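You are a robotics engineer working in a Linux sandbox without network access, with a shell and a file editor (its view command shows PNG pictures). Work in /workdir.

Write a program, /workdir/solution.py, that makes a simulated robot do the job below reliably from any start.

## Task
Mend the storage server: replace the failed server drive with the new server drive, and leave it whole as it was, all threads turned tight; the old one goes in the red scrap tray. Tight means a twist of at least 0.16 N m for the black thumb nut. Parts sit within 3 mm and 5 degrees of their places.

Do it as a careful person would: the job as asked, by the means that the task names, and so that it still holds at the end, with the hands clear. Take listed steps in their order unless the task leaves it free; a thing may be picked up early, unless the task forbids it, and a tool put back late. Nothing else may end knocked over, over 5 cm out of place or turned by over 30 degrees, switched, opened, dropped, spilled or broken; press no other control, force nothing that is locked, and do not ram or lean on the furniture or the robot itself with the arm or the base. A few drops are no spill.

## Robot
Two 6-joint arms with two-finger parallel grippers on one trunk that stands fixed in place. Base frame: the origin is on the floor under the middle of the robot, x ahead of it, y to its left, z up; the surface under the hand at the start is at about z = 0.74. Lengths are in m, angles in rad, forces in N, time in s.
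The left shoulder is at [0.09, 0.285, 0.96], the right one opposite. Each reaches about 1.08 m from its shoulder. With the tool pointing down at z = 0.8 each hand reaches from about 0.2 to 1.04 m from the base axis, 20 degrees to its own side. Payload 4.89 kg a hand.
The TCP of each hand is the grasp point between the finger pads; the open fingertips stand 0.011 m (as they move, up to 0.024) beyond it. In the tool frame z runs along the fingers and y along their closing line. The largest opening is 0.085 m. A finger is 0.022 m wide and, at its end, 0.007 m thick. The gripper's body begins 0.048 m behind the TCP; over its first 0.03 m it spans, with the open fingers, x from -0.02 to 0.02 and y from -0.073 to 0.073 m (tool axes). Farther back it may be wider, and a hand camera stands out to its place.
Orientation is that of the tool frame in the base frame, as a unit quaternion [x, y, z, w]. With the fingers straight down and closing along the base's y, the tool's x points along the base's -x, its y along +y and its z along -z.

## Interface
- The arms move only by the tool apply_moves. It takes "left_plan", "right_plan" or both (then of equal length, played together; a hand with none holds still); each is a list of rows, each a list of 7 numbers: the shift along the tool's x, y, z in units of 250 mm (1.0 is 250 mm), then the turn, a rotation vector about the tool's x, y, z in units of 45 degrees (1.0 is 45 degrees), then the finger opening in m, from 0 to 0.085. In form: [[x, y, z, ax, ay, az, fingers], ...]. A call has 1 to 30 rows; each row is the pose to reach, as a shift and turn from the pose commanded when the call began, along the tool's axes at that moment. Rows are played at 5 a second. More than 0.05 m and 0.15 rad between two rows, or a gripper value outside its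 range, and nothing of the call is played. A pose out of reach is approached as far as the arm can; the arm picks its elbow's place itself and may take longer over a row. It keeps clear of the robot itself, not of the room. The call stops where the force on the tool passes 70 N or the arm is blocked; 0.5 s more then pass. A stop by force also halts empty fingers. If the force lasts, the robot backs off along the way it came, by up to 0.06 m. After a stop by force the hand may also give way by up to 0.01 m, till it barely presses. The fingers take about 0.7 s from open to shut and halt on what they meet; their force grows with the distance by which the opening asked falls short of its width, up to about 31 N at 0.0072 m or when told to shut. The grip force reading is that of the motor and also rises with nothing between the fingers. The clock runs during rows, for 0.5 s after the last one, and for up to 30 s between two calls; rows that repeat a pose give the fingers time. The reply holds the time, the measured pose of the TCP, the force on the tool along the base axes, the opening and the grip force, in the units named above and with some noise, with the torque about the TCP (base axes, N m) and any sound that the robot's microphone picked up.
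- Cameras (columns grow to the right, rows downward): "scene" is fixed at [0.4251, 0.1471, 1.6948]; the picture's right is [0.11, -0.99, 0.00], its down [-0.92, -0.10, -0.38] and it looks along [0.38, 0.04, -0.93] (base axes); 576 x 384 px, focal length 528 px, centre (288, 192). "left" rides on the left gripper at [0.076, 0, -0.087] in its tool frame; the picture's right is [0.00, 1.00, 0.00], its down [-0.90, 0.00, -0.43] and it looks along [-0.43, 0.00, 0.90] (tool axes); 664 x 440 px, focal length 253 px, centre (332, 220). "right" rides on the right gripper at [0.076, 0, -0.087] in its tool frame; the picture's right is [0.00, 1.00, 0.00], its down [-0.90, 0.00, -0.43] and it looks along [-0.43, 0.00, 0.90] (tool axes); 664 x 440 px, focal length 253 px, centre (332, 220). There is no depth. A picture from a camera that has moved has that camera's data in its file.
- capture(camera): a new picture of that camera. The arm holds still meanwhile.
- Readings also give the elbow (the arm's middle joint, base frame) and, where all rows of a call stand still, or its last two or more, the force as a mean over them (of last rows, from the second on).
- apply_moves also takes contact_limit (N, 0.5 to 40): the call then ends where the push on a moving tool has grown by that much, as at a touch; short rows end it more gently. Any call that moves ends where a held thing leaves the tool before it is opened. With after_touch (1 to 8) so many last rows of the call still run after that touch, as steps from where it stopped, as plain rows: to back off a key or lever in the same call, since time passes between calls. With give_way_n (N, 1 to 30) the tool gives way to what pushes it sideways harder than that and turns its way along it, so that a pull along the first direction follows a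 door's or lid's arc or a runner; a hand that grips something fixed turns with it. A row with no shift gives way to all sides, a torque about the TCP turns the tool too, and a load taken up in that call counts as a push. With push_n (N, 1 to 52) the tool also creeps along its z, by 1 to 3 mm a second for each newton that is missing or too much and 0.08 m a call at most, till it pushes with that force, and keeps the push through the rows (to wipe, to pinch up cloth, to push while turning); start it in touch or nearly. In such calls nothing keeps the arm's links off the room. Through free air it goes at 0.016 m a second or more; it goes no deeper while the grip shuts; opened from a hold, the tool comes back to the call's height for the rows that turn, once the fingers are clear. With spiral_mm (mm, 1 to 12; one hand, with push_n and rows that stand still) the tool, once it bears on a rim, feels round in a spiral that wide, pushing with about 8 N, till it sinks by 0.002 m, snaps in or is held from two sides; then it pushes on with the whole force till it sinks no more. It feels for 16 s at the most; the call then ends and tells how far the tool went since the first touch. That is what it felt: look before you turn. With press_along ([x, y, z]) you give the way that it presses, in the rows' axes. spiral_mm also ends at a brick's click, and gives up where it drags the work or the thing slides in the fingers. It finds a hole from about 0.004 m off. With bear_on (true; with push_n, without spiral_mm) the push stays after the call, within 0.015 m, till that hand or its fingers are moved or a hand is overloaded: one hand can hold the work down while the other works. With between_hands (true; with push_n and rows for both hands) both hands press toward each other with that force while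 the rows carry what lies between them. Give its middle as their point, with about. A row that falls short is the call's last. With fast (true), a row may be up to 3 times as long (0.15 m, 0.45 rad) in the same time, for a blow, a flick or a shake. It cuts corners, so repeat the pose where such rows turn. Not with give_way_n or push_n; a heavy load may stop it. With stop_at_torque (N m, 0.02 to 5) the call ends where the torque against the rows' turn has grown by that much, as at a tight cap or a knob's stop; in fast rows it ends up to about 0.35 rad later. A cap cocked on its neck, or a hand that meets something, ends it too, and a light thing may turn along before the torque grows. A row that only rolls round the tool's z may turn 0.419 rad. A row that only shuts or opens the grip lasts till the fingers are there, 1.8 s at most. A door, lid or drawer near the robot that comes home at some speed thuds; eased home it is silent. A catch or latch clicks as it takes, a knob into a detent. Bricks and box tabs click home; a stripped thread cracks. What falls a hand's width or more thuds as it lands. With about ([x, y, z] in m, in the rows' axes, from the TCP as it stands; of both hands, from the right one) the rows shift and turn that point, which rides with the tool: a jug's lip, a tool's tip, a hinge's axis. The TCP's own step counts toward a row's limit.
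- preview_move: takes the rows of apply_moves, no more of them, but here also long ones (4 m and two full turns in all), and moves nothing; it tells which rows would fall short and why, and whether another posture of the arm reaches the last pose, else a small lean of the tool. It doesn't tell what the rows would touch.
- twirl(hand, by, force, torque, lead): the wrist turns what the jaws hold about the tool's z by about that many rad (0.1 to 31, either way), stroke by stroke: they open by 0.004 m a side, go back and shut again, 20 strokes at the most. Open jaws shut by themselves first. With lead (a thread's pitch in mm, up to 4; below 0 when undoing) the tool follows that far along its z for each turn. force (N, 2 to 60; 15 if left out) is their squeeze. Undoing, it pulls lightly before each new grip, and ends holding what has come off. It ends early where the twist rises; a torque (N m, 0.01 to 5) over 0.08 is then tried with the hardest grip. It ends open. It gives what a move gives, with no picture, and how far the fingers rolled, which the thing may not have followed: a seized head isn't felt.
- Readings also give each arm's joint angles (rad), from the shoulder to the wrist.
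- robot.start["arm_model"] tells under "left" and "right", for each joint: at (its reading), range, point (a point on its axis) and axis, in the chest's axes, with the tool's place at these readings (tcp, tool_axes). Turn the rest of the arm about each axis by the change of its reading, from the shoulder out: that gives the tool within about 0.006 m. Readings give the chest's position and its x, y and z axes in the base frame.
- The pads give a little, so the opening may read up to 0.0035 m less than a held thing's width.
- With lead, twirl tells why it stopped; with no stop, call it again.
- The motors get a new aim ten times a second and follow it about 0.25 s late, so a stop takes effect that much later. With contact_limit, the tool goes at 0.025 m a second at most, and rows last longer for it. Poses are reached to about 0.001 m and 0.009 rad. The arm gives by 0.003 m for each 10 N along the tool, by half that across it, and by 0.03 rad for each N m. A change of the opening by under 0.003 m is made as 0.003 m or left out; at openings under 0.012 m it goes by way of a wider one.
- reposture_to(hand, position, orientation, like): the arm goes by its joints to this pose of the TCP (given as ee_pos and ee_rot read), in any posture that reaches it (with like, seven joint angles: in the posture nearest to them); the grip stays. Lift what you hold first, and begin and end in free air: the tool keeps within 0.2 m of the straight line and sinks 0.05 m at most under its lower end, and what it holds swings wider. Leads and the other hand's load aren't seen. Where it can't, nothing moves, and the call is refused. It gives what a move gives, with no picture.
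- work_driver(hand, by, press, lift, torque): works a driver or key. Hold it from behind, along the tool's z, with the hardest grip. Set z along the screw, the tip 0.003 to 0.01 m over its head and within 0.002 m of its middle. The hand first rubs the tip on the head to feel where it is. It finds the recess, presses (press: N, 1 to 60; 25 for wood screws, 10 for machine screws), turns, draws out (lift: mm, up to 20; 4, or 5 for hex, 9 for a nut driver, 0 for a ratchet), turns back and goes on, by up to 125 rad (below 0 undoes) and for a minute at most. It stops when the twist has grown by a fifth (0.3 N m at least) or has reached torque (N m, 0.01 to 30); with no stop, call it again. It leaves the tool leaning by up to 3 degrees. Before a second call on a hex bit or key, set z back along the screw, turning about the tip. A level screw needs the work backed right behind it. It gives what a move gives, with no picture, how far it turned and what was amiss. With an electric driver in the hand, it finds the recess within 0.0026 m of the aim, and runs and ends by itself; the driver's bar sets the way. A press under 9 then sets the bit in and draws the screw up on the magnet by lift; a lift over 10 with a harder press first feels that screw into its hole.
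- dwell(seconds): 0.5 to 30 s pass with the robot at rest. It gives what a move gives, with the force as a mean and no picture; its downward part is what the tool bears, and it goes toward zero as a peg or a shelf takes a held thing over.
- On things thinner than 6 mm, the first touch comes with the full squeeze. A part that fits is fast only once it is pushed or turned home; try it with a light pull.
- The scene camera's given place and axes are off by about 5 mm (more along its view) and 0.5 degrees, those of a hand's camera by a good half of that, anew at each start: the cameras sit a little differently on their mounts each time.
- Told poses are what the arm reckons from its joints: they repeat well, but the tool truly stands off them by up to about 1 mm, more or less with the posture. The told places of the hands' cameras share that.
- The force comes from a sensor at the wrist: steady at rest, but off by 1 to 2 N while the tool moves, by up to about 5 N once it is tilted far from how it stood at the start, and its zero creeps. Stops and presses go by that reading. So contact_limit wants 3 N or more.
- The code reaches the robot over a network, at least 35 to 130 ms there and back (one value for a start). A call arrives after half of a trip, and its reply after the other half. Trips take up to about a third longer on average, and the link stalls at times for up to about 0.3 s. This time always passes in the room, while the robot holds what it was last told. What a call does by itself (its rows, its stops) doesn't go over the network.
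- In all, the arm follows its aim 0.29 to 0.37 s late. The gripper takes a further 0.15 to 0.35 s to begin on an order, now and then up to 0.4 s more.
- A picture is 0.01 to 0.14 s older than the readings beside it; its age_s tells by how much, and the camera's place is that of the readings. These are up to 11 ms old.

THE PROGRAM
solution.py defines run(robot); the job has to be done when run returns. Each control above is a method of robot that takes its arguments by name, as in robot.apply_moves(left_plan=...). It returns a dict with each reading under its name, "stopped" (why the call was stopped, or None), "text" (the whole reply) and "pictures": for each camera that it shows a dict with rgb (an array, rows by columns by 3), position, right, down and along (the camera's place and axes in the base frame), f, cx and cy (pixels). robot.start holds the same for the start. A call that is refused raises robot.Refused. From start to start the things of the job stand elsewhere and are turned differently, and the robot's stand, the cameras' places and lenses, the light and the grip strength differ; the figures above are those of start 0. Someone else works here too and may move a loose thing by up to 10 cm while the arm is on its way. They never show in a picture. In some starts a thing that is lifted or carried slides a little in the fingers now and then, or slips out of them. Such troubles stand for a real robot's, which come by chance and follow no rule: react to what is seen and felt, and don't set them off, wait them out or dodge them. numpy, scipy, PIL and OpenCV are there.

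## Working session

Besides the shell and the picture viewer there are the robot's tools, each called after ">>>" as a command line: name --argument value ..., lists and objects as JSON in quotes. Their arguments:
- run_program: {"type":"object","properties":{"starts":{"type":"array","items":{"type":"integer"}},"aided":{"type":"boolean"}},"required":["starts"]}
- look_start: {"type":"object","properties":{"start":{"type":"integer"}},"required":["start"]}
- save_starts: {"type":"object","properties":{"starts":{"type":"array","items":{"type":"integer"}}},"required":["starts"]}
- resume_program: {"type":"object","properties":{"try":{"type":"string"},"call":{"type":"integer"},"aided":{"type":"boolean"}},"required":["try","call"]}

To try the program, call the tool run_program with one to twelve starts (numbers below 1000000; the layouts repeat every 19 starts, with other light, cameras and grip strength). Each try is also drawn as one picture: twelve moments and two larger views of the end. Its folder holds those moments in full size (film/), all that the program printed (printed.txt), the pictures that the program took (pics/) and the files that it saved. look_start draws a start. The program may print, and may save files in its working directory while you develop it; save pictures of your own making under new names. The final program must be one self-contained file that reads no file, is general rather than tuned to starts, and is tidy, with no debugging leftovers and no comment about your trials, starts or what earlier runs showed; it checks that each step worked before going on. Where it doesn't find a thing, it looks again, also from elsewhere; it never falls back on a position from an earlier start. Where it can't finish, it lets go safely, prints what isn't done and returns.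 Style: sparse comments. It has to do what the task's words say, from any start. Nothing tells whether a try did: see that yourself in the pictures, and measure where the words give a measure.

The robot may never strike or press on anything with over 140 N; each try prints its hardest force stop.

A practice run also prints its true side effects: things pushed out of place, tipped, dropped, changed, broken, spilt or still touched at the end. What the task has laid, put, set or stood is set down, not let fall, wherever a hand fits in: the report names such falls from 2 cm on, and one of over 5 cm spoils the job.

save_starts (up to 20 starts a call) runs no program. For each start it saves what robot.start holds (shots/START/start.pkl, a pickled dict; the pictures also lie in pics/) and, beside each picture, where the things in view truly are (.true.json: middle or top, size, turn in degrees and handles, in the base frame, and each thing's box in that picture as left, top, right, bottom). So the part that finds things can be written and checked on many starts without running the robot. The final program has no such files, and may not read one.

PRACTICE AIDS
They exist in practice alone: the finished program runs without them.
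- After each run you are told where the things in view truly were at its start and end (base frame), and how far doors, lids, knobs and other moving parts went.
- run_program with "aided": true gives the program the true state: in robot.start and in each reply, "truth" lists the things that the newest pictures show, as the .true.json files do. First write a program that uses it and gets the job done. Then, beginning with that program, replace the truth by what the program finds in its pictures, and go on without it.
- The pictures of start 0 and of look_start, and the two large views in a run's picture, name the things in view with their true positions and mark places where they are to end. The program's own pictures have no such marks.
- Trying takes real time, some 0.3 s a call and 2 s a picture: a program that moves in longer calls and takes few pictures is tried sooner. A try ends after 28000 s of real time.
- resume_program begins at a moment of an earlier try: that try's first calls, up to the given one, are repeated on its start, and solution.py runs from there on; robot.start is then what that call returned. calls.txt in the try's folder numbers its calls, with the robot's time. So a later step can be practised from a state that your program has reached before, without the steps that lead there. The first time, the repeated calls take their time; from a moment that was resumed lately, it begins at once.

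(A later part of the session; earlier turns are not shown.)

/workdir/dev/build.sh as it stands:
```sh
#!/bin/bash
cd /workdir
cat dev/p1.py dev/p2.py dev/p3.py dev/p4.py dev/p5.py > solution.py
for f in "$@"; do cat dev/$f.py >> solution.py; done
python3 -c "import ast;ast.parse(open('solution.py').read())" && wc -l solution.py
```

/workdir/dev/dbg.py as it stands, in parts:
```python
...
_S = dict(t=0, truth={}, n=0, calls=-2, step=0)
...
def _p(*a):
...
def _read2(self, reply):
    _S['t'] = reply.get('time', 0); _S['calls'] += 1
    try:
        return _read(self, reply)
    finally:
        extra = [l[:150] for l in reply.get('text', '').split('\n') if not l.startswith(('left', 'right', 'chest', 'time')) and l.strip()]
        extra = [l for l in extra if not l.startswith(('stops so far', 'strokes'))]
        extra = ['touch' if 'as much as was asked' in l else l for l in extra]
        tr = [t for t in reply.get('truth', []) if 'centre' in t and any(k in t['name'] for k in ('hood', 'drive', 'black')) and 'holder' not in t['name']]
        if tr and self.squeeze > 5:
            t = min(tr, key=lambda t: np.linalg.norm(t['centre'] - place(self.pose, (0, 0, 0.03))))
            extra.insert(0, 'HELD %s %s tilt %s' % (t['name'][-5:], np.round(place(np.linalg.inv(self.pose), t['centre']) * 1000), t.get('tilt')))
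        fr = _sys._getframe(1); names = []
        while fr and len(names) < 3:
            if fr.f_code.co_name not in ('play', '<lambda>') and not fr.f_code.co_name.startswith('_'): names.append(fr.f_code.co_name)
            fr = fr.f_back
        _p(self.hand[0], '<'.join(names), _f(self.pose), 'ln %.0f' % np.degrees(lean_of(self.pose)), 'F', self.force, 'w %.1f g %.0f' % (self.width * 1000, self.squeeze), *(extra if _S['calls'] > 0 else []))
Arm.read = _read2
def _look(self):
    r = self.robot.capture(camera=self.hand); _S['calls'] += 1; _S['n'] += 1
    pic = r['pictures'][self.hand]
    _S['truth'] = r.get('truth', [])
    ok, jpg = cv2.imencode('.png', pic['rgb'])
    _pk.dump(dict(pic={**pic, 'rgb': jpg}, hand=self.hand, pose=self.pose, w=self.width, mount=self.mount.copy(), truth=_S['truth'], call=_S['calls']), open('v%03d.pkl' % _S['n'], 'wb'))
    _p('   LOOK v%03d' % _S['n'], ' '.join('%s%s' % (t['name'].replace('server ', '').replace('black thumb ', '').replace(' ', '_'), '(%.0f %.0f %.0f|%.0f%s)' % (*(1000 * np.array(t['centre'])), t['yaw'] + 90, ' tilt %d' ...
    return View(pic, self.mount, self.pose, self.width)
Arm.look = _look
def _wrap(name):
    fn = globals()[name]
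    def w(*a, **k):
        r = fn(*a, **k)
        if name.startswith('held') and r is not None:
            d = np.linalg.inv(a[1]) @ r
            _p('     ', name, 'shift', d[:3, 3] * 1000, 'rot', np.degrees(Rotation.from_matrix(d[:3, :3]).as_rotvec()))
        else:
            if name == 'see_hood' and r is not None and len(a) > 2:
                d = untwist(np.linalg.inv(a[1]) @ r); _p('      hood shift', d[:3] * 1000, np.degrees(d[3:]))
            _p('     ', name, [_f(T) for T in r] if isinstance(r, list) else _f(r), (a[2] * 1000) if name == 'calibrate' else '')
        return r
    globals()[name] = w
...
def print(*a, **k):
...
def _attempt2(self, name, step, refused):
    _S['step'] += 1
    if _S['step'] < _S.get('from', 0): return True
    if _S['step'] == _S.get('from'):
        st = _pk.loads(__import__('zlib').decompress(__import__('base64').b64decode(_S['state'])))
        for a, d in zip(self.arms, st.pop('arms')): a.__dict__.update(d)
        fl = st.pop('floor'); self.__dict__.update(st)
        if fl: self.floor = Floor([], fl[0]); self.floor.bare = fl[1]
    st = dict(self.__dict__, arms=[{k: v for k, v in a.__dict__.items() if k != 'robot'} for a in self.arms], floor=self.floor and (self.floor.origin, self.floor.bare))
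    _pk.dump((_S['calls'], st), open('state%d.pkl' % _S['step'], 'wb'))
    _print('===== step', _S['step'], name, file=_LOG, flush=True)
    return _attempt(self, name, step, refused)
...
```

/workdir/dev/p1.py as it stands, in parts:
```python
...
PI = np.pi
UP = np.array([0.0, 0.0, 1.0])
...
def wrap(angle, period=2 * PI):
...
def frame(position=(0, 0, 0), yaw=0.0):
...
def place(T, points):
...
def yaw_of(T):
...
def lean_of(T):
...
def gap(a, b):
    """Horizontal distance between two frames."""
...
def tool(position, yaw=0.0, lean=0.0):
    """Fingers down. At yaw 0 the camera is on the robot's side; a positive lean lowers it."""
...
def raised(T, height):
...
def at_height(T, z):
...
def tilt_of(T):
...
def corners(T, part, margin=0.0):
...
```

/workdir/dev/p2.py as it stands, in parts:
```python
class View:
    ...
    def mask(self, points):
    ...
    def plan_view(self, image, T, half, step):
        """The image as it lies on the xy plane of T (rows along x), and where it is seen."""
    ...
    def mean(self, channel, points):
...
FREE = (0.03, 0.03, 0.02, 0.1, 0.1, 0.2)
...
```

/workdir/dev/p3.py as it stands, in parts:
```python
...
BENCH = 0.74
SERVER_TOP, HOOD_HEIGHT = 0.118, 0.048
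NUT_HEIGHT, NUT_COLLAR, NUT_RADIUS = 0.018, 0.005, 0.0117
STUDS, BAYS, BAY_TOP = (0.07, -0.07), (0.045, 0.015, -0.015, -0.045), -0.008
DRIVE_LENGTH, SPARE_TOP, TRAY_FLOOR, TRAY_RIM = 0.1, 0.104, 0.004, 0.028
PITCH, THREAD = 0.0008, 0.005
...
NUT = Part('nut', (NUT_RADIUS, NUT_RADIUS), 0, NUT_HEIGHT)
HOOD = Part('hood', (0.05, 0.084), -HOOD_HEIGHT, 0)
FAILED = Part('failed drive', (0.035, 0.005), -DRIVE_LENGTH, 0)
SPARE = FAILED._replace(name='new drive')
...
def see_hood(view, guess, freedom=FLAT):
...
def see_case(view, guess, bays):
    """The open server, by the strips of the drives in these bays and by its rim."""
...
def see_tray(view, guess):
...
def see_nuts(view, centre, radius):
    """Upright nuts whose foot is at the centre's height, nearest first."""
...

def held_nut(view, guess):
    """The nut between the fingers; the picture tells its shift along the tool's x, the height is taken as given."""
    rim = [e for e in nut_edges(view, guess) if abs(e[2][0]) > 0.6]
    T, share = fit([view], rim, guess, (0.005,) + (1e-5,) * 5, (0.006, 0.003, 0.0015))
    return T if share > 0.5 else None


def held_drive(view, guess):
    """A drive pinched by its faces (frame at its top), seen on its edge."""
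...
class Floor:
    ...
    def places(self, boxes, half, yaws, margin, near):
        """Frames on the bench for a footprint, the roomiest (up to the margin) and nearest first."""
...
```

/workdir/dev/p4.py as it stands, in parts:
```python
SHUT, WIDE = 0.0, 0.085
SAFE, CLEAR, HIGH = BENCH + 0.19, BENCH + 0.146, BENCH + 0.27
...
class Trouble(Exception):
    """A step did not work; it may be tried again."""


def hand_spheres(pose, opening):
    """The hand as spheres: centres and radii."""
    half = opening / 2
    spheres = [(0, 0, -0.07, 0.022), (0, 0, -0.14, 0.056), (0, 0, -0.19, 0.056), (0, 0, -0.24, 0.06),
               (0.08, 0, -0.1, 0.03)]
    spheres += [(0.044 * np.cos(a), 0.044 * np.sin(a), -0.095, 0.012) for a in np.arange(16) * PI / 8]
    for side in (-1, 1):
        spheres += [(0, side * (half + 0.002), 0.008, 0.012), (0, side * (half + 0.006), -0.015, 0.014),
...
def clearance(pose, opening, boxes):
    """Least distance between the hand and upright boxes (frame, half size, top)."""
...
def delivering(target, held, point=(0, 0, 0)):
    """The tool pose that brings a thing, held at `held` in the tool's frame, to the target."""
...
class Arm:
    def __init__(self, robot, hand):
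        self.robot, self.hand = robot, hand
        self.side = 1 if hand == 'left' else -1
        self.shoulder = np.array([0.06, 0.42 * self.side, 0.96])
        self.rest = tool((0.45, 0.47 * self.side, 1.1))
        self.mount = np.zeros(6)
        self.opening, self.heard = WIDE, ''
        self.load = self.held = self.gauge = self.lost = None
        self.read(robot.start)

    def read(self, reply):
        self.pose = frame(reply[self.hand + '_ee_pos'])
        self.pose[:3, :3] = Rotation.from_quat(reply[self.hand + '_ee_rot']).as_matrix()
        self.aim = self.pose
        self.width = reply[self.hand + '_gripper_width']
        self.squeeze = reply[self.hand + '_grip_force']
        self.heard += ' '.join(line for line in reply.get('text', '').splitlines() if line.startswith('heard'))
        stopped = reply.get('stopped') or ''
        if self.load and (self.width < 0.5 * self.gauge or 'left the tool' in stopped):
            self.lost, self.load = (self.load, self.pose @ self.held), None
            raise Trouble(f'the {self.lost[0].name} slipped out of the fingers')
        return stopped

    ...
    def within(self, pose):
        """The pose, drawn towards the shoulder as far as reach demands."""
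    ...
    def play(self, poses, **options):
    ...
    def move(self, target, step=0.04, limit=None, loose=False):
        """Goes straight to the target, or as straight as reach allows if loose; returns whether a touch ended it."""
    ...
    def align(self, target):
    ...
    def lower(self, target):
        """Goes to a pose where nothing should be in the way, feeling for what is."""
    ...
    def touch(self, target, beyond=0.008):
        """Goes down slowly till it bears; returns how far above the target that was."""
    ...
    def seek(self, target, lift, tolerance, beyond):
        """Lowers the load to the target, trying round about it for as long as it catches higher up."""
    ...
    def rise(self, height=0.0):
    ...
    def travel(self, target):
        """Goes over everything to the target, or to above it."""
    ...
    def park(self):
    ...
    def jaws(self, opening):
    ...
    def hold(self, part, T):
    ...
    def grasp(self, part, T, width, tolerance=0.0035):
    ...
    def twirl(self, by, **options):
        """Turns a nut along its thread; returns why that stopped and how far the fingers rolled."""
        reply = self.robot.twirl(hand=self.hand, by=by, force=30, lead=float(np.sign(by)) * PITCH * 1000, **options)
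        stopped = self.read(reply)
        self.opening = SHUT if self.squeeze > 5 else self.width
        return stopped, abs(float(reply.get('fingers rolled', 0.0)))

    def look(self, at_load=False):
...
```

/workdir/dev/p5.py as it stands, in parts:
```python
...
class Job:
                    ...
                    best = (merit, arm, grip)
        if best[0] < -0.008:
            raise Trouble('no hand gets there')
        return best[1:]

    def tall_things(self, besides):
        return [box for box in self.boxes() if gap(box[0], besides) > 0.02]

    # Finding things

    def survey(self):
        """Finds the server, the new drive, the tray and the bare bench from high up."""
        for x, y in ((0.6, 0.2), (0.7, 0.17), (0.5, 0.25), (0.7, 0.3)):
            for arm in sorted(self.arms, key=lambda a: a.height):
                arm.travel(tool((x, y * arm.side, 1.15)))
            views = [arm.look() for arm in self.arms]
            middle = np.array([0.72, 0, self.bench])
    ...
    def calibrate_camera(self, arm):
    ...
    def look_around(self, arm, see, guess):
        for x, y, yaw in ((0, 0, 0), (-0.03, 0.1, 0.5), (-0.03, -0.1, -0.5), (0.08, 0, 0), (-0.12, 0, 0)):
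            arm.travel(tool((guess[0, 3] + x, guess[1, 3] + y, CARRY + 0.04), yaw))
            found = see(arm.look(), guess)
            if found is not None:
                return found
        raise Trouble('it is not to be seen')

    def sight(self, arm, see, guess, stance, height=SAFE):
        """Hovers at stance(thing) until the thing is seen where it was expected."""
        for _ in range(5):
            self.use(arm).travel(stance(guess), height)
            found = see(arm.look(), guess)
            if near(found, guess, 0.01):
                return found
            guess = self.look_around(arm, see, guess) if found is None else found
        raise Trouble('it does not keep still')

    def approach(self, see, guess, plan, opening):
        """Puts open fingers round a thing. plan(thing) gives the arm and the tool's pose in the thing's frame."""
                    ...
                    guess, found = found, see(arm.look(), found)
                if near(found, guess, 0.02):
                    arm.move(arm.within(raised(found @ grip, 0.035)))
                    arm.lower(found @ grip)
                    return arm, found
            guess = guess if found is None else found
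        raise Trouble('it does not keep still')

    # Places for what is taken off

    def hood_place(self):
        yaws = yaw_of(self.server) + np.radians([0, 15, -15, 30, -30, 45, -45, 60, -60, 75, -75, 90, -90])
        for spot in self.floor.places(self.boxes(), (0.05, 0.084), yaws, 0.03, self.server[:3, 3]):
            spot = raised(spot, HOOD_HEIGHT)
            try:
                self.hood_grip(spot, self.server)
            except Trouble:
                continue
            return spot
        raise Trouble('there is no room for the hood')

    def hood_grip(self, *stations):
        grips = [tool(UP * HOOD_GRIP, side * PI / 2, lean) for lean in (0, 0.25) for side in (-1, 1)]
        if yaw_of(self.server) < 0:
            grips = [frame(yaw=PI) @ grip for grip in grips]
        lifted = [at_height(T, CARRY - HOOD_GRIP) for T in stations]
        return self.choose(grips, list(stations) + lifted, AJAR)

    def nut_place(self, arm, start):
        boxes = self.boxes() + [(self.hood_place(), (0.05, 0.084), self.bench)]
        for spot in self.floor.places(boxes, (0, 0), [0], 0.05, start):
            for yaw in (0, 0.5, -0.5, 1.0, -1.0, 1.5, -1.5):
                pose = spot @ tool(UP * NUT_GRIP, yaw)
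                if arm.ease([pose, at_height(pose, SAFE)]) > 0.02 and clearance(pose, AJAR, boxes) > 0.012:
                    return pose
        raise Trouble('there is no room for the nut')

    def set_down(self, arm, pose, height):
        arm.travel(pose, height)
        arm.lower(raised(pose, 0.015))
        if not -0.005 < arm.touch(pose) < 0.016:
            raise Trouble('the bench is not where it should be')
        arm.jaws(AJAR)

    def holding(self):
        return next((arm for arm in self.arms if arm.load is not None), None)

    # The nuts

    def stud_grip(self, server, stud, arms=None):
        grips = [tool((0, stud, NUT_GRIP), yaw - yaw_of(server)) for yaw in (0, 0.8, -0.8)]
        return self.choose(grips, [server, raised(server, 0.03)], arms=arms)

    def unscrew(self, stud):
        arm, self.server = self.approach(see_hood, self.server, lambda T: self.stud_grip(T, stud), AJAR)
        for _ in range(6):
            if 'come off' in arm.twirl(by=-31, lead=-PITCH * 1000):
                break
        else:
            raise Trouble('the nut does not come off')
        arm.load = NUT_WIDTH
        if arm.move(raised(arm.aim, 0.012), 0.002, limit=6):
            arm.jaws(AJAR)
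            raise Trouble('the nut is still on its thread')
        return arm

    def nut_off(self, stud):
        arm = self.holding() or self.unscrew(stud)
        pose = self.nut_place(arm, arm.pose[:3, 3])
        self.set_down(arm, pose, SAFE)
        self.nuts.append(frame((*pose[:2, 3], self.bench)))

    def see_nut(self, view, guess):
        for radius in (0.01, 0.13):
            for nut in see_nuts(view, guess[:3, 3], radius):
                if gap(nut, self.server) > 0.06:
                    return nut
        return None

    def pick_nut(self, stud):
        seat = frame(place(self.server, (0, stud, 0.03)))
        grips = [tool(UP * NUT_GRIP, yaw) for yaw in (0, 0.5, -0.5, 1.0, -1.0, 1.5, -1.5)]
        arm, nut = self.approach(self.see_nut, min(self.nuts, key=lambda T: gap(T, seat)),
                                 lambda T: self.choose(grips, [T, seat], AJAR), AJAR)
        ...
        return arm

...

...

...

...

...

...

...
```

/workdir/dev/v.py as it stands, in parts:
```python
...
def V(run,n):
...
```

```bash
cd /workdir && python3 - <<'E'
def sub(f,a,b,n=1):
    s=open(f).read(); assert s.count(a)>=1,(f,a); open(f,'w').write(s.replace(a,b) if n==0 else s.replace(a,b,n))
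p4='dev/p4.py'
sub(p4,'''    """A step did not work; it may be tried again."""
''','''    """A step did not work; it may be tried again."""


class Lost(Trouble):
    """A part is not where it should be; `where` is its last known frame."""

    def __init__(self, text, where):
        super().__init__(text)
        self.where = where
''')
sub(p4,"""            self.lost, self.load = (self.load, self.pose @ self.held), None
            raise Trouble(f'the {self.lost[0].name} slipped out of the fingers')
""","""            part, self.load = self.load, None
            raise Lost(f'the {part.name} slipped out of the fingers', self.pose @ self.held)
""")
sub(p4,"self.load = self.held = self.gauge = self.lost = None","self.load = self.held = self.gauge = None")
sub(p4,"abs(float(reply.get('fingers rolled', 0.0)))","abs(np.sum(reply.get('fingers rolled', 0.0)))")
s=open('dev/old/p5.py').read()
def part(a,b): return s[s.index(a):s.index(b)]
head='''

NUT_GRIP, HOOD_GRIP, DRIVE_GRIP = 0.028, 0.027, -0.004
NUT_WIDTH, HANDLE_WIDTH, DRIVE_WIDTH, DRIVE_THICKNESS = 0.0235, 0.016, 0.07, 0.0097
AJAR = 0.04
SNUG, TIGHT = 0.2, 0.24
FULL_TURNS = 2 * PI * THREAD / PITCH


def near(a, b, distance):
    return a is not None and gap(a, b) < distance and abs(wrap(yaw_of(a) - yaw_of(b))) < 10 * distance + 0.02


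class Job:
    def __init__(self, robot):
        self.arms = Arm(robot, 'left'), Arm(robot, 'right')
        self.server = self.spare = self.tray = self.hood = self.floor = self.bay = self.stray = None
        self.bench = BENCH
        self.nuts, self.turned, self.blocked = {}, {}, []

    def use(self, arm):
        for other in self.arms:
            if other is not arm:
                other.park()
        return arm

    def holding(self):
        return next((arm for arm in self.arms if arm.load), None)

    def boxes(self, besides=None):
        """What stands on the bench, as (frame, half size, top)."""
        boxes = [(self.spare, (0.037, 0.008), SPARE_TOP), (self.spare, (0.06, 0.043), 0.008),
                 (self.tray, (0.075, 0.06), TRAY_RIM)] + [(T, NUT.half, NUT_HEIGHT) for T in self.nuts.values()]
        if self.hood is None:
            boxes += [(self.server, HOOD.half, SERVER_TOP), (self.server, (0.008, 0.027), SERVER_TOP + 0.02)]
        else:
            boxes += [(self.server, HOOD.half, SERVER_TOP - HOOD_HEIGHT), (self.server, (0.035, 0.073), SERVER_TOP),
                      (self.hood, HOOD.half, HOOD_HEIGHT), (self.hood, (0.008, 0.027), HOOD_HEIGHT + 0.02)]
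        return [(T, half, self.bench + top) for T, half, top in boxes + self.blocked
                if besides is None or gap(T, besides) > 0.02]

    def choose(self, grips, stations, opening=None, arms=None):
        """The arm and the first of the grips with which it gets to all stations with room to spare."""
        best = (-np.inf, None, None)
        for rank, grip in enumerate(grips):
            poses = [station @ grip for station in stations]
            room = 1.0 if opening is None else clearance(poses[0], opening, self.boxes(stations[0]))
            for arm in self.arms if arms is None else arms:
                ease = arm.ease(poses)
                merit = min(ease, room, 0.02) + 0.01 * ease - 0.0005 * rank
                if merit > best[0]:
                    best = (merit, arm, grip)
        if best[0] < -0.008:
            raise Trouble('no hand gets there')
        return best[1:]

'''
find=part('    # Finding things','    # Places for what is taken off')
find=find.replace("CARRY + 0.04","HIGH").replace("def sight(self, arm, see, guess, stance, height=SAFE):","def sight(self, arm, see, guess, stance):").replace("travel(stance(guess), height)","travel(stance(guess))")
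rest='''    # Places for what is taken off

    def hood_place(self):
        yaws = yaw_of(self.server) + np.radians([0, 15, -15, 30, -30, 45, -45, 60, -60, 75, -75, 90, -90])
        for spot in self.floor.places(self.boxes(), HOOD.half, yaws, 0.03, self.server[:3, 3]):
            spot = raised(spot, HOOD_HEIGHT)
            try:
                self.hood_grip(spot, self.server)
            except Trouble:
                continue
            return spot
        raise Trouble('there is no room for the hood')

    def hood_grip(self, *stations):
        grips = [tool(UP * HOOD_GRIP, side * PI / 2, lean) for lean in (0, 0.25) for side in (-1, 1)]
        if yaw_of(self.server) < 0:
            grips = [frame(yaw=PI) @ grip for grip in grips]
        lifted = [at_height(T, CLEAR + HOOD_HEIGHT) for T in stations]
        return self.choose(grips, list(stations) + lifted, AJAR)

    def nut_place(self, arm, grip):
        """A frame on the bench where this arm, with this grip on a nut, has room."""
        boxes = self.boxes()
        if self.bay is None:
            boxes.append((self.hood_place(), HOOD.half, self.bench))
        for spot in self.floor.places(boxes, (0, 0), [0], 0.05, arm.pose[:3, 3]):
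            for yaw in (0, 0.5, -0.5, 1.0, -1.0, 1.5, -1.5):
                pose = spot @ frame(yaw=yaw) @ grip
                if arm.ease([pose, at_height(pose, SAFE)]) > 0.02 and clearance(pose, AJAR, boxes) > 0.012:
                    return spot @ frame(yaw=yaw)
        raise Trouble('there is no room for the nut')

    def set_down(self, arm, pose, opening=AJAR):
        arm.travel(pose)
        try:
            arm.lower(raised(pose, 0.018))
            if not -0.008 < arm.touch(pose, 0.01) < 0.016:
                raise Trouble('the bench is not where it should be')
        except Trouble:
            if arm.load:
                self.blocked.append((pose, (0.02, 0.02), 0.03))
            raise
        arm.jaws(opening)

    # The nuts

    def stud_grip(self, server, stud, arms=None):
        grips = [tool((0, stud, NUT_GRIP), yaw - yaw_of(server)) for yaw in (0, 0.8, -0.8)]
        return self.choose(grips, [server, raised(server, 0.03)], arms=arms)

    def reach_stud(self, stud):
        """Puts open fingers round the nut on this stud."""
        def see(view, guess):
            server = see_hood(view, guess)
            if near(server, guess, 0.01) and stud_is_bare(view, server, stud):
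                raise Lost('the nut is not on its stud', server @ frame((0, stud, 0)))
            return server
        arm, self.server = self.approach(see, self.server, lambda T: self.stud_grip(T, stud), AJAR)
        return arm

    def unscrew(self, arm):
        for _ in range(6):
            stopped, _ = arm.twirl(-31)
            if stopped:
                break
        if 'come off' not in stopped:
            raise Trouble('the nut does not come off')
        nut = frame(arm.pose[:3, 3] - NUT_GRIP * UP)
        if abs(arm.width - NUT_WIDTH) > 0.004:
            raise Lost('the nut is not in the fingers', nut)
        arm.hold(NUT, nut)
        if arm.move(raised(arm.aim, 0.012), 0.002, limit=6):
            arm.jaws(AJAR)
            raise Trouble('the nut is still on its thread')
        return arm

    def see_nut(self, view, guess):
        found = see_nuts(view, guess[:3, 3], 0.01)
        return found[0] if found else None

    def stand_nut(self, arm, stud):
        grip = tool(UP * NUT_GRIP)
        spot = self.nut_place(arm, grip)
        self.set_down(arm, spot @ grip)
        self.stray = spot
        arm.move(raised(arm.aim, 0.04), 0.01)
        nut = self.see_nut(arm.look(), spot)
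        if nut is None:
            raise Trouble('the nut does not stand upright')
        self.nuts[stud], self.stray = nut, None

    def recover_nut(self, stud):
        raise Trouble('the nut is lost')

    def nut_off(self, stud):
        if self.stray is not None:
            self.recover_nut(stud)
        else:
            self.stand_nut(self.holding() or self.unscrew(self.reach_stud(stud)), stud)

    def pick_nut(self, stud):
        def see(view, guess):
            nut = self.see_nut(view, guess)
            if nut is None:
                raise Lost('the nut is not where it was put', guess)
            return nut
        seat = frame(place(self.server, (0, stud, 0.03)))
        grips = [tool(UP * NUT_GRIP, yaw) for yaw in (0, 0.5, -0.5, 1.0, -1.0, 1.5, -1.5)]
        arm, nut = self.approach(see, self.nuts[stud], lambda T: self.choose(grips, [T, seat], AJAR), AJAR)
        arm.grasp(NUT, nut, NUT_WIDTH)
        del self.nuts[stud]
        return arm

    def seat_nut(self, arm, stud):
        grip = self.stud_grip(self.server, stud, [arm])[1]
        self.server = self.sight(arm, see_hood, self.server, lambda T: raised(T @ grip, 0.045))
        # A touch on the plain sheet beside the stud tells how deep the nut sits in the fingers.
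        beside = self.server @ frame((-0.03, -0.06 * stud, 0)) @ grip
        arm.move(raised(beside, 0.03))
        arm.lower(raised(beside, 0.014))
        depth = NUT_GRIP + arm.touch(beside)
        if abs(depth - NUT_GRIP) > 0.012:
            raise Trouble('the hood is not where it should be')
        arm.move(raised(arm.aim, 0.022), 0.01)
        arm.move(raised(self.server @ grip, depth - 0.006))
        nut = held_nut(arm.look(at_load=True), frame(arm.pose[:3, 3] - depth * UP, yaw_of(arm.pose)))
        server = see_hood(arm.look(), self.server)
        if not near(server, self.server, 0.003):
            raise Trouble('the server has moved')
        try:
            if nut is None:
                raise Trouble('the nut sits askew in the fingers')
            arm.hold(NUT, nut)
            seat = frame(place(server, (0, stud, THREAD)), yaw_of(nut))
            if arm.seek(delivering(seat, arm.held), 0.01, 0.0013, 0.004) < -0.003:
                raise Trouble('the nut has missed the stud')
        except Trouble:
            if arm.load:
                self.stand_nut(arm, stud)
            raise
        arm.jaws(AJAR)
        arm.move(at_height(arm.aim, seat[2, 3] + NUT_GRIP))
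        self.turned[stud] = 0.0
        return arm

    def nut_on(self, stud):
        if self.stray is not None:
            self.turned.pop(stud, None)
            self.recover_nut(stud)
        if stud in self.turned:
            arm = self.reach_stud(stud)
        else:
            arm = self.seat_nut(self.holding() or self.pick_nut(stud), stud)
        stopped = ''
        while not stopped and self.turned[stud] < 1.4 * FULL_TURNS:
            stopped, rolled = arm.twirl(31, torque=SNUG)
            self.turned[stud] += max(rolled, 1.0)
        if stopped and 'rose to the torque' not in stopped:
            raise Trouble('turning the nut was cut short')
        if not stopped or self.turned[stud] < 0.8 * FULL_TURNS:
            self.unscrew(self.reach_stud(stud))
            del self.turned[stud]
            self.stand_nut(arm, stud)
            raise Trouble('the nut did not run down its thread')
        arm.twirl(1, torque=TIGHT)
        arm.jaws(AJAR)

    # The hood

    def see_loose_hood(self, view, guess):
        """The hood, be it on the bench, in its place or askew on the server."""
        for height in (guess[2, 3], self.bench + HOOD_HEIGHT, *self.server[2, 3] + np.array([0, 0.01, 0.02, 0.04])):
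            hood = see_hood(view, at_height(guess, height), FREE)
            if hood is not None:
                return hood
        return None

    def pick_hood(self, destination):
        guess = self.server if self.hood is None else self.hood
        if self.stray is not None:
            arm = self.hood_grip(frame(self.stray[:3, 3], yaw_of(self.stray)))[0]
            guess = self.look_around(self.use(arm), self.see_loose_hood, at_height(self.stray, guess[2, 3]))
        arm, hood = self.approach(self.see_loose_hood, guess, lambda T: self.hood_grip(T, destination), AJAR)
        arm.grasp(HOOD, hood, HANDLE_WIDTH)
        self.stray = None
        if arm.move(raised(arm.aim, 0.02), 0.002, limit=12):
            arm.jaws(AJAR)
            raise Lost('the hood sticks', hood)
        return arm

    def hood_off(self):
        if not self.holding() and self.stray is None:
            self.survey()
        spot = self.hood_place()
        arm = self.holding() or self.pick_hood(spot)
        self.set_down(arm, delivering(spot, arm.held))
        self.hood = spot

    def see_open_server(self, view, guess):
        return see_case(view, guess, BAYS)

    def hood_on(self):
        arm = self.holding() or self.pick_hood(self.server)
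        aside = frame((-0.13, 0, 0))
        self.server = self.sight(arm, self.see_open_server, self.server, lambda T: delivering(T @ aside, arm.held))
        arm.travel(delivering(self.server, arm.held))
        for height in (0.045, 0.02):
            hood = see_hood(arm.look(at_load=True), arm.pose @ arm.held, (0.003, 0.01, 0.01, 0.1, 0.01, 0.01))
            if hood is None:
                raise Trouble('the hood in the hand is not to be seen')
            arm.hold(HOOD, hood)
            pose = delivering(self.server, arm.held)
            arm.move(arm.within(at_height(pose, arm.height)))
            arm.lower(raised(pose, height))
            arm.align(raised(pose, height))
        arm.seek(pose, 0.016, 0.005, 0.008)
        arm.jaws(AJAR)
        self.stray = self.server
        arm.travel(pose)
        hood = see_hood(arm.look(), self.server, FREE)
        if not near(hood, self.server, 0.004) or hood[2, 3] > self.server[2, 3] + 0.0025 or tilt_of(hood) > 0.02:
            raise Trouble('the hood is not seated')
        self.hood = self.stray = None

    # The drives

    def inspect_bays(self, bays=BAYS):
        """The colour of the strip in each bay, or None."""
        arm, grip = self.choose([tool(UP * 0.07, 0, 0.2)], [self.server])
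        arm.opening = WIDE
        self.server = self.sight(arm, lambda view, T: see_case(view, T, bays), self.server, lambda T: T @ grip)
        view = arm.look()
        return {bay: strip_colour(view, self.server @ frame((0, bay, BAY_TOP))) for bay in BAYS}

    def find_failed_drive(self):
        failed = [bay for bay, colour in self.inspect_bays().items() if colour == 'red']
        if len(failed) != 1:
            raise Trouble('no single drive is marked red')
        self.bay = failed[0]

    def other_bays(self):
        return [bay for bay in BAYS if bay != self.bay]

    def laying(self, tray, arms):
        """The arm, and the tool's pose when the failed drive has been laid flat in the tray."""
        grips = []
        for skew in (0, 0.12, -0.12):
            for turn, lean in ((0, 0.5), (PI, -0.5)):
                for heading in (0, PI):
                    pinch = frame((0, 0, TRAY_FLOOR - TRAY_RIM + 0.016), heading) @ frame((-0.037, 0, 0), skew)
                    grips.append(pinch @ tool((0, 0, 0), turn, lean) @ frame((0, 0, -0.009)))
        return self.choose(grips, [tray, raised(tray, 0.1)], 0.08, arms)

    def pull_drive(self):
        def plan(server):
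            arms = []
            for arm in self.arms:
                try:
                    arms.append(self.laying(self.tray, [arm])[0])
                except Trouble:
                    pass
            grips = [tool((0, self.bay, BAY_TOP + DRIVE_GRIP), side * PI / 2) for side in (-1, 1)]
            return self.choose(grips[::-1] if yaw_of(server) < 0 else grips, [server, raised(server, 0.09)], arms=arms)
        arm, self.server = self.approach(self.see_open_server, self.server, plan, WIDE)
        arm.grasp(FAILED, self.server @ frame((0, self.bay, BAY_TOP)), DRIVE_WIDTH)
        arm.move(raised(arm.aim, 0.012), 0.001)
        arm.move(raised(arm.aim, 0.065), 0.01)
        return arm

    def lay_drive(self, arm):
        """Stands the hanging drive on the tray's floor and lets it down flat about its lower end."""
        end = self.tray @ self.laying(self.tray, [arm])[1]
        ahead = end[:3, 2] * (1, 1, 0) / np.linalg.norm(end[:2, 2])
        floor = self.bench + TRAY_FLOOR
        length = DRIVE_LENGTH - 0.013
        tip = place(end, (0, 0, 0.009)) + length * ahead

        def pivoted(angle):
            pinch = tip - length * np.cos(angle) * ahead
            pinch[2] = floor + length * np.sin(angle) + 0.005 * np.cos(angle)
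            return frame(pinch - place(end, (0, 0, 0.009))) @ end
        steep = PI / 2 - abs(lean_of(end))
        arm.travel(pivoted(steep))
        arm.lower(raised(pivoted(steep), 0.025))
        above = arm.touch(pivoted(steep), 0.012)
        if not -0.01 < above < 0.022:
            raise Trouble('the floor of the tray is not where it should be')
        length += above / np.sin(steep)
        arm.play([pivoted(angle) for angle in np.linspace(steep, np.arcsin(0.01 / length), 24)])
        arm.jaws(0.08)

    def drive_out(self):
        if self.stray is not None:
            if self.inspect_bays(self.other_bays())[self.bay] != 'red':
                raise Trouble('the failed drive is lost')
            self.stray = None
        arm = self.holding() or self.pull_drive()

        def over(tray):
            return tool(tray[:3, 3] + (0.04, 0, 0))
        self.tray = self.sight(arm, see_tray, self.tray, over)
        self.lay_drive(arm)
        self.stray = self.tray
        arm.travel(over(self.tray))
        view = arm.look()
        tray = see_tray(view, self.tray)
        if tray is None or tray_is_empty(view, tray):
            raise Trouble('the failed drive is not seen in the tray')
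        self.tray, self.stray = tray, None

    def pick_spare(self, slot):
        def plan(spare):
            grips = [tool(UP * 0.002, 0, lean) for lean in (0.2, 0.3, 0.4, 0.5, 0.6, 0)]
            return self.choose(grips, [spare, raised(spare, 0.05), slot, raised(slot, 0.08)], 0.03)
        arm, self.spare = self.approach(see_spare, self.spare, plan, 0.03)
        arm.grasp(SPARE, self.spare, DRIVE_THICKNESS)
        self.stray = None
        arm.move(raised(arm.aim, 0.05), 0.008)
        return arm

    def measure_drive(self, arm, stance):
        """Finds how the drive hangs in the fingers, against the bench beside the server."""
        for offset in ((-0.11, 0, 0), (-0.14, 0.04, 0), (-0.08, 0.12, 0)):
            arm.travel(stance(self.server @ frame(offset)))
            drive = held_drive(arm.look(at_load=True), arm.pose @ arm.held)
            if drive is not None:
                return arm.hold(SPARE, drive)
        raise Trouble('the drive in the hand is not to be seen')

    def drive_in(self):
        slot = frame((0, self.bay, BAY_TOP))
        arm = self.holding() or self.pick_spare(self.server @ slot)

        def over(server):
            return delivering(server @ slot, arm.held, (0, 0, -DRIVE_LENGTH))

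        def see(view, guess):
            return see_case(view, guess, self.other_bays())
        self.measure_drive(arm, over)
        self.server = self.sight(arm, see, self.server, over)
        arm.move(arm.within(at_height(over(self.server), arm.height)))
        arm.move(arm.within(raised(over(self.server), 0.11)), 0.01)
        arm.lower(raised(over(self.server), 0.078))
        arm.move(arm.aim)
        server = see(arm.look(), self.server)
        if not near(server, self.server, 0.004):
            raise Trouble('the server has moved')
        self.server, pose = server, over(server)
        arm.heard = ''
        arm.seek(raised(pose, 0.03), 0.042, 0.01, 0.0)
        arm.touch(at_height(arm.aim, pose[2, 3] + 0.006), 0.0)
        for force in (20, 35):
            arm.play([arm.aim] * 15, push_n=force, press_along=[float(v) for v in -arm.pose[2, :3]])
            if 'snap' in arm.heard or abs(arm.height - pose[2, 3]) < 0.0015:
                return arm.jaws(0.02)
        raise Trouble('the drive is not home')

    def check_drives(self):
        if set(self.inspect_bays().values()) != {'green'}:
            raise Trouble('not every bay shows a sound drive')

    # The job

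    def steps(self):
        yield 'finding the parts', self.survey
        for arm in self.arms:
            yield f'checking the {arm.hand} camera', lambda: self.calibrate_camera(arm)
        yield 'finding free bench', self.survey
        for stud in STUDS:
            yield 'taking off a nut', lambda: self.nut_off(stud)
        yield 'taking off the hood', self.hood_off
        yield 'finding the failed drive', self.find_failed_drive
        yield 'scrapping the failed drive', self.drive_out
        yield 'fitting the new drive', self.drive_in
        yield 'checking the drives', self.check_drives
        yield 'putting on the hood', self.hood_on
        for stud in STUDS:
            yield 'tightening a nut', lambda: self.nut_on(stud)

    def back_off(self):
        for arm in self.arms:
            if not arm.load and arm.opening == SHUT:
                arm.jaws(min(arm.width + 0.015, WIDE))
            arm.rise()

    def attempt(self, name, step, refused):
        for _ in range(5):
            try:
                self.back_off()
                step()
                return True
            except (Trouble, refused) as trouble:
                print(f'{name}: {trouble}')
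                if isinstance(trouble, Lost):
                    self.stray = trouble.where
        return False


def run(robot):
    job = Job(robot)
    for name, step in job.steps():
        if not job.attempt(name, step, robot.Refused):
            print('NOT DONE', name)
            return
    for arm in job.arms:
        arm.park()
    print('done')
'''
open('dev/p5.py','w').write(head+find+rest)
sub('dev/p3.py','def held_nut(','''def stud_is_bare(view, server, stud):
    ring = [(0.007 * np.cos(a), stud + 0.007 * np.sin(a), 0.02) for a in np.arange(12) * PI / 6]
    sheet = [(x, 0.9 * stud, 0) for x in (-0.04, -0.03, -0.02, 0.02, 0.03, 0.04)]
    return view.mean('lit', place(server, ring)) > 0.55 * view.mean('lit', place(server, sheet))


def strip_colour(view, T):
    points = place(T, [(x, 0, 0) for x in np.linspace(-0.028, 0.028, 29)])
    return next((colour for colour in ('red', 'green') if view.mean(colour, points) > 20), None)


def tray_is_empty(view, tray):
    red, seen = view.plan_view(view.channels['red'], raised(tray, TRAY_FLOOR + 0.01 - TRAY_RIM), (0.05, 0.035), 0.002)
    return seen.mean() < 0.3 or np.mean(red[seen] < 20) < 0.25


def held_nut(''')
sub('dev/dbg.py',"'F', self.force, ","'F', np.array(reply[self.hand + '_contact_force']), ")
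s=open('dev/dbg.py').read()
a=s.index('def _look'); b=s.index('def _wrap')
s=s[:a]+'''class _Eye:
    def __init__(self, robot): self.robot = robot
    def capture(self, camera):
        self.r = self.robot.capture(camera=camera); return self.r
_look0 = Arm.look
def _look(self, **k):
    robot = self.robot; self.robot = eye = _Eye(robot)
    try: view = _look0(self, **k)
    finally: self.robot = robot
    r = eye.r; _S['calls'] += 1; _S['n'] += 1
    pic = r['pictures'][self.hand]
    _S['truth'] = r.get('truth', [])
    ok, jpg = cv2.imencode('.png', pic['rgb'])
    _pk.dump(dict(pic={**pic, 'rgb': jpg}, hand=self.hand, pose=self.pose, w=self.width, mount=self.mount.copy(), truth=_S['truth'], call=_S['calls']), open('v%03d.pkl' % _S['n'], 'wb'))
    now = {}
    for t in _S['truth']:
        if 'centre' in t and any(k in t['name'] for k in ('server', 'black', 'scrap')) and 'leaf' not in t['name'] and not (t['name'] == 'server drive' and abs(t['centre'][2] - 0.8) < 0.0005):
            now['%s%s' % (t['name'].replace('server ', '').replace('black thumb ', '').replace('storage ', '').replace('red scrap ', '').replace(' ', '_'), '(%.0f %.0f %.0f|%.0f%s)' % (*(1000 * np.array(t['centre'])), t['yaw'] + 90, ' tilt %d' % t['tilt'] if t.get('tilt') else ''))] = 1
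    _p('   LOOK v%03d' % _S['n'], ' '.join(k for k in now if k not in _S.setdefault('seen', {})))
    _S['seen'].update(now)
    return view
Arm.look = _look
'''+s[b:]
s=s.replace("dict(self.__dict__, arms=[{k: v for k, v in a.__dict__.items() if k != 'robot'} for a in self.arms]","dict(self.__dict__, arms=[{k: v for k, v in a.__dict__.items() if k not in ('robot', 'load')} for a in self.arms]")
open('dev/dbg.py','w').write(s)
E
dev/build.sh dbg
cat > dev/t11.py <<'E'
exec(open('/workdir/dev/v.py').read().split("if __name__")[0])
import os
A=[];B=[];C=[]
for d in sorted(glob.glob('/workdir/runs/01[57]_start*')):
    run=os.path.basename(d)
    for n in range(15,50):
        try: v=V(run,n)
        except IndexError: break
        S=[t for t in v.truth if t['name']=='storage server']
        if not S or not v.mount.any(): continue
        S=frame((*S[0]['centre'][:2],.858),np.radians(S[0]['yaw']+90))
        h=[t for t in v.truth if t['name']=='server hood']
        closed=h and abs(h[0]['centre'][2]-.844)<.002
        if closed and v.d['w']>.03:
            for stud in STUDS:
                p=place(S,(0,stud,.009))
                if np.linalg.norm(v.tool[:2,3]-p[:2])<.01:
                    ring = [(0.007 * np.cos(a), stud + 0.007 * np.sin(a), 0.02) for a in np.arange(12) * PI / 6]
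                    sheet = [(x, 0.9 * stud, 0) for x in (-0.04, -0.03, -0.02, 0.02, 0.03, 0.04)]
                    A.append(v.mean('lit', place(S, ring))/v.mean('lit', place(S, sheet)))
        if not closed and gap(v.tool,S)<.01 and v.d['w']>.08:
            for b in BAYS:
                P=place(S@frame((0,b,BAY_TOP)),[(x,0,0) for x in np.linspace(-.028,.028,29)]); B.append((v.mean('red',P),v.mean('green',P)))
        tr=[t for t in v.truth if t['name']=='red scrap tray' and 'centre' in t]
        if tr:
            T=frame((*tr[0]['centre'][:2],.768),np.radians(tr[0]['yaw']+90))
            full=any(t['name']=='failed server drive' and t.get('tilt',0)>80 for t in v.truth)
            red, seen = v.plan_view(v.channels['red'], raised(T, TRAY_FLOOR + 0.01 - TRAY_RIM), (0.05, 0.035), 0.002)
            if seen.mean()>.5 and gap(v.tool,T)<.13 and v.tool[2,3]>.9: C.append((full,np.mean(red[seen]<20),np.median(red[seen])))
print('nut ratio',np.percentile(A,[0,50,100])); B=np.array(B); print('strip max',np.percentile(B.max(1),[0,5,50,100]),'min',B.min(1).max())
C=np.array(C); print('empty',np.percentile(C[C[:,0]==0][:,1:],[0,50,100],axis=0).T,'full',np.percentile(C[C[:,0]==1][:,1:],[0,50,100],axis=0).T)
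E
python3 dev/t11.py
```

```text
1381 solution.py
nut ratio [0.13 0.17 0.23]
strip max [ 47.62  57.52  73.34 170.74] min -34.404297
empty [[  0.     0.     0.49]
 [ 37.65 101.89 140.23]] full [[ 0.57  0.6   1.  ]
 [-3.95  0.99 16.03]]
```

```bash
cd /workdir && cat > dev/sub.py <<'E'
def sub(f,a,b,n=1):
    f='/workdir/dev/'+f+'.py'; s=open(f).read(); assert s.count(a)>=1,(f,a); open(f,'w').write(s.replace(a,b) if n==0 else s.replace(a,b,n))
def cut(f,a,b,new):
    f='/workdir/dev/'+f+'.py'; s=open(f).read(); i=s.index(a); j=s.index(b,i) if b else len(s); open(f,'w').write(s[:i]+new+s[j:])
E
cd dev && python3 - <<'E'
from sub import *
sub('p3','> 0.55 * view.mean','> 0.4 * view.mean')
sub('p5','''        nut = held_nut(arm.look(at_load=True), frame(arm.pose[:3, 3] - depth * UP, yaw_of(arm.pose)))
        server = see_hood(arm.look(), self.server)
''','''        view = arm.look(at_load=True)
        guess = frame(arm.pose[:3, 3] - depth * UP, yaw_of(arm.pose))
        nut = held_nut(view, guess)
        view.mask(corners(guess, NUT, 0.003))
        server = see_hood(view, self.server)
''')
sub('p5','''            self.unscrew(self.reach_stud(stud))
''','''            arm = self.unscrew(self.reach_stud(stud))
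''')
E
cd .. && dev/build.sh dbg
```

```text
1384 solution.py
```

>>> run_program --starts '[1,2]' --aided true

```text
start 1: the program ran to its end; ended at 1212 s after 228 calls; force stops 0; side effects: none; picture: runs/018_start1/film.png
truly, at the start (base frame, m): storage server middle [0.816, 0.063, 0.804], turned -70.0 degrees; server hood middle [0.816, 0.063, 0.844], turned -70.0 degrees; server drive middle [0.829, 0.221, 0.794], turned -87.0 degrees; black thumb nut middle [0.791, 0.128, 0.867], turned -70.0 degrees; black thumb nut middle [0.84, -0.003, 0.867], turned -70.0 degrees; red scrap tray top [0.84, -0.123, 0.744], turned -90.0 degrees; socket frame middle [0.644, 0.357, 0.751], turned -90.0 degrees; processor middle [0.642, 0.439, 0.755], turned 0.0 degrees; blue heat sink middle [0.712, 0.363, 0.752], turned -82.0 degrees; gold heat sink middle [0.704, 0.437, 0.756], turned -94.0 degrees; tall thumb nut middle [0.758, 0.333, 0.763], turned 90.0 degrees; charger box middle [0.658, -0.414, 0.757], turned -2.0 degrees; cooler tray middle [0.76, 0.393, 0.748], turned -90.0 degrees; tall thumb nut middle [0.803, 0.333, 0.763], turned 90.0 degrees; cooler fan middle [0.77, 0.429, 0.751], turned -95.0 degrees; mouse box middle [0.658, -0.509, 0.758], turned 3.0 degrees
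truly, at the end (base frame, m): storage server middle [0.816, 0.063, 0.804], turned -70.0 degrees; server hood middle [0.816, 0.063, 0.844], turned -70.0 degrees; black thumb nut middle [0.791, 0.129, 0.867], turned -88.0 degrees; black thumb nut middle [0.84, -0.003, 0.867], turned -90.0 degrees; failed server drive middle [0.836, -0.124, 0.749], turned 173.0 degrees; red scrap tray top [0.842, -0.124, 0.744], turned -90.0 degrees; processor middle [0.642, 0.439, 0.755], turned 0.0 degrees; mouse box middle [0.658, -0.509, 0.758], turned 3.0 degrees; charger box middle [0.658, -0.414, 0.757], turned -2.0 degrees; socket frame middle [0.644, 0.357, 0.751], turned -90.0 degrees; gold heat sink middle [0.704, 0.437, 0.756], turned -94.0 degrees; blue heat sink middle [0.712, 0.363, 0.752], turned -82.0 degrees
228@1212 done

start 2: the program ran to its end; ended at 1190 s after 237 calls; force stops 0; side effects: none; picture: runs/018_start2/film.png
truly, at the start (base frame, m): storage server middle [0.678, 0.11, 0.804], turned -113.0 degrees; server hood middle [0.678, 0.11, 0.844], turned -113.0 degrees; server drive middle [0.718, 0.297, 0.794], turned -90.0 degrees; black thumb nut middle [0.705, 0.175, 0.867], turned -113.0 degrees; black thumb nut middle [0.65, 0.046, 0.867], turned -113.0 degrees; red scrap tray top [0.79, -0.073, 0.744], turned -90.0 degrees; socket frame middle [0.594, 0.407, 0.751], turned -90.0 degrees; processor middle [0.592, 0.489, 0.755], turned 0.0 degrees; blue heat sink middle [0.662, 0.413, 0.752], turned -82.0 degrees; tall thumb nut middle [0.708, 0.383, 0.763], turned 90.0 degrees; gold heat sink middle [0.654, 0.487, 0.756], turned -94.0 degrees; cooler tray middle [0.71, 0.443, 0.748], turned -90.0 degrees; tall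 thumb nut middle [0.753, 0.383, 0.763], turned 90.0 degrees; drive holder middle [0.718, 0.297, 0.757], turned -90.0 degrees; cooler fan middle [0.72, 0.479, 0.751], turned -95.0 degrees; red scrap tray middle [0.79, -0.073, 0.754], turned -90.0 degrees
truly, at the end (base frame, m): storage server middle [0.677, 0.111, 0.804], turned -113.0 degrees; server hood middle [0.678, 0.111, 0.844], turned -113.0 degrees; black thumb nut middle [0.705, 0.175, 0.867], turned -123.0 degrees; black thumb nut middle [0.649, 0.046, 0.867], turned -121.0 degrees; failed server drive middle [0.786, -0.074, 0.749], turned 174.0 degrees; red scrap tray top [0.793, -0.074, 0.744], turned -90.0 degrees; processor middle [0.592, 0.489, 0.755], turned 0.0 degrees; mouse box middle [0.608, -0.459, 0.758], turned 3.0 degrees; socket frame middle [0.594, 0.407, 0.751], turned -90.0 degrees; charger box middle [0.608, -0.364, 0.757], turned -2.0 degrees; gold heat sink middle [0.654, 0.487, 0.756], turned -94.0 degrees; blue heat sink middle [0.662, 0.413, 0.752], turned -82.0 degrees; brown carton left bottom flap middle [0.591, -0.639, 0.748], turned to 0.0 degrees (shut 90.0, open 0.0); tall thumb nut middle [0.708, 0.383, 0.763], turned 90.0 degrees; brown carton front bottom flap middle [0.587, -0.674, 0.742], turned to 0.0 degrees (shut 90.0, open 0.0); cooler tray middle [0.71, 0.443, 0.748], turned -90.0 degrees
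truly, parts that move: brown carton left bottom flap turns from 90 (shut) to 0 (open) degrees: 0 at the start, 0 to 0 on the way, 0 at the end; brown carton front bottom flap turns from 90 (shut) to 0 (open) degrees: 0 at the start, 0 to 0 on the way, 0 at the end; brown carton left wall turns from 90 (shut) to 0 (open) degrees: 2 at the start, 2 to 2 on the way, 2 at the end
237@1190 done
```

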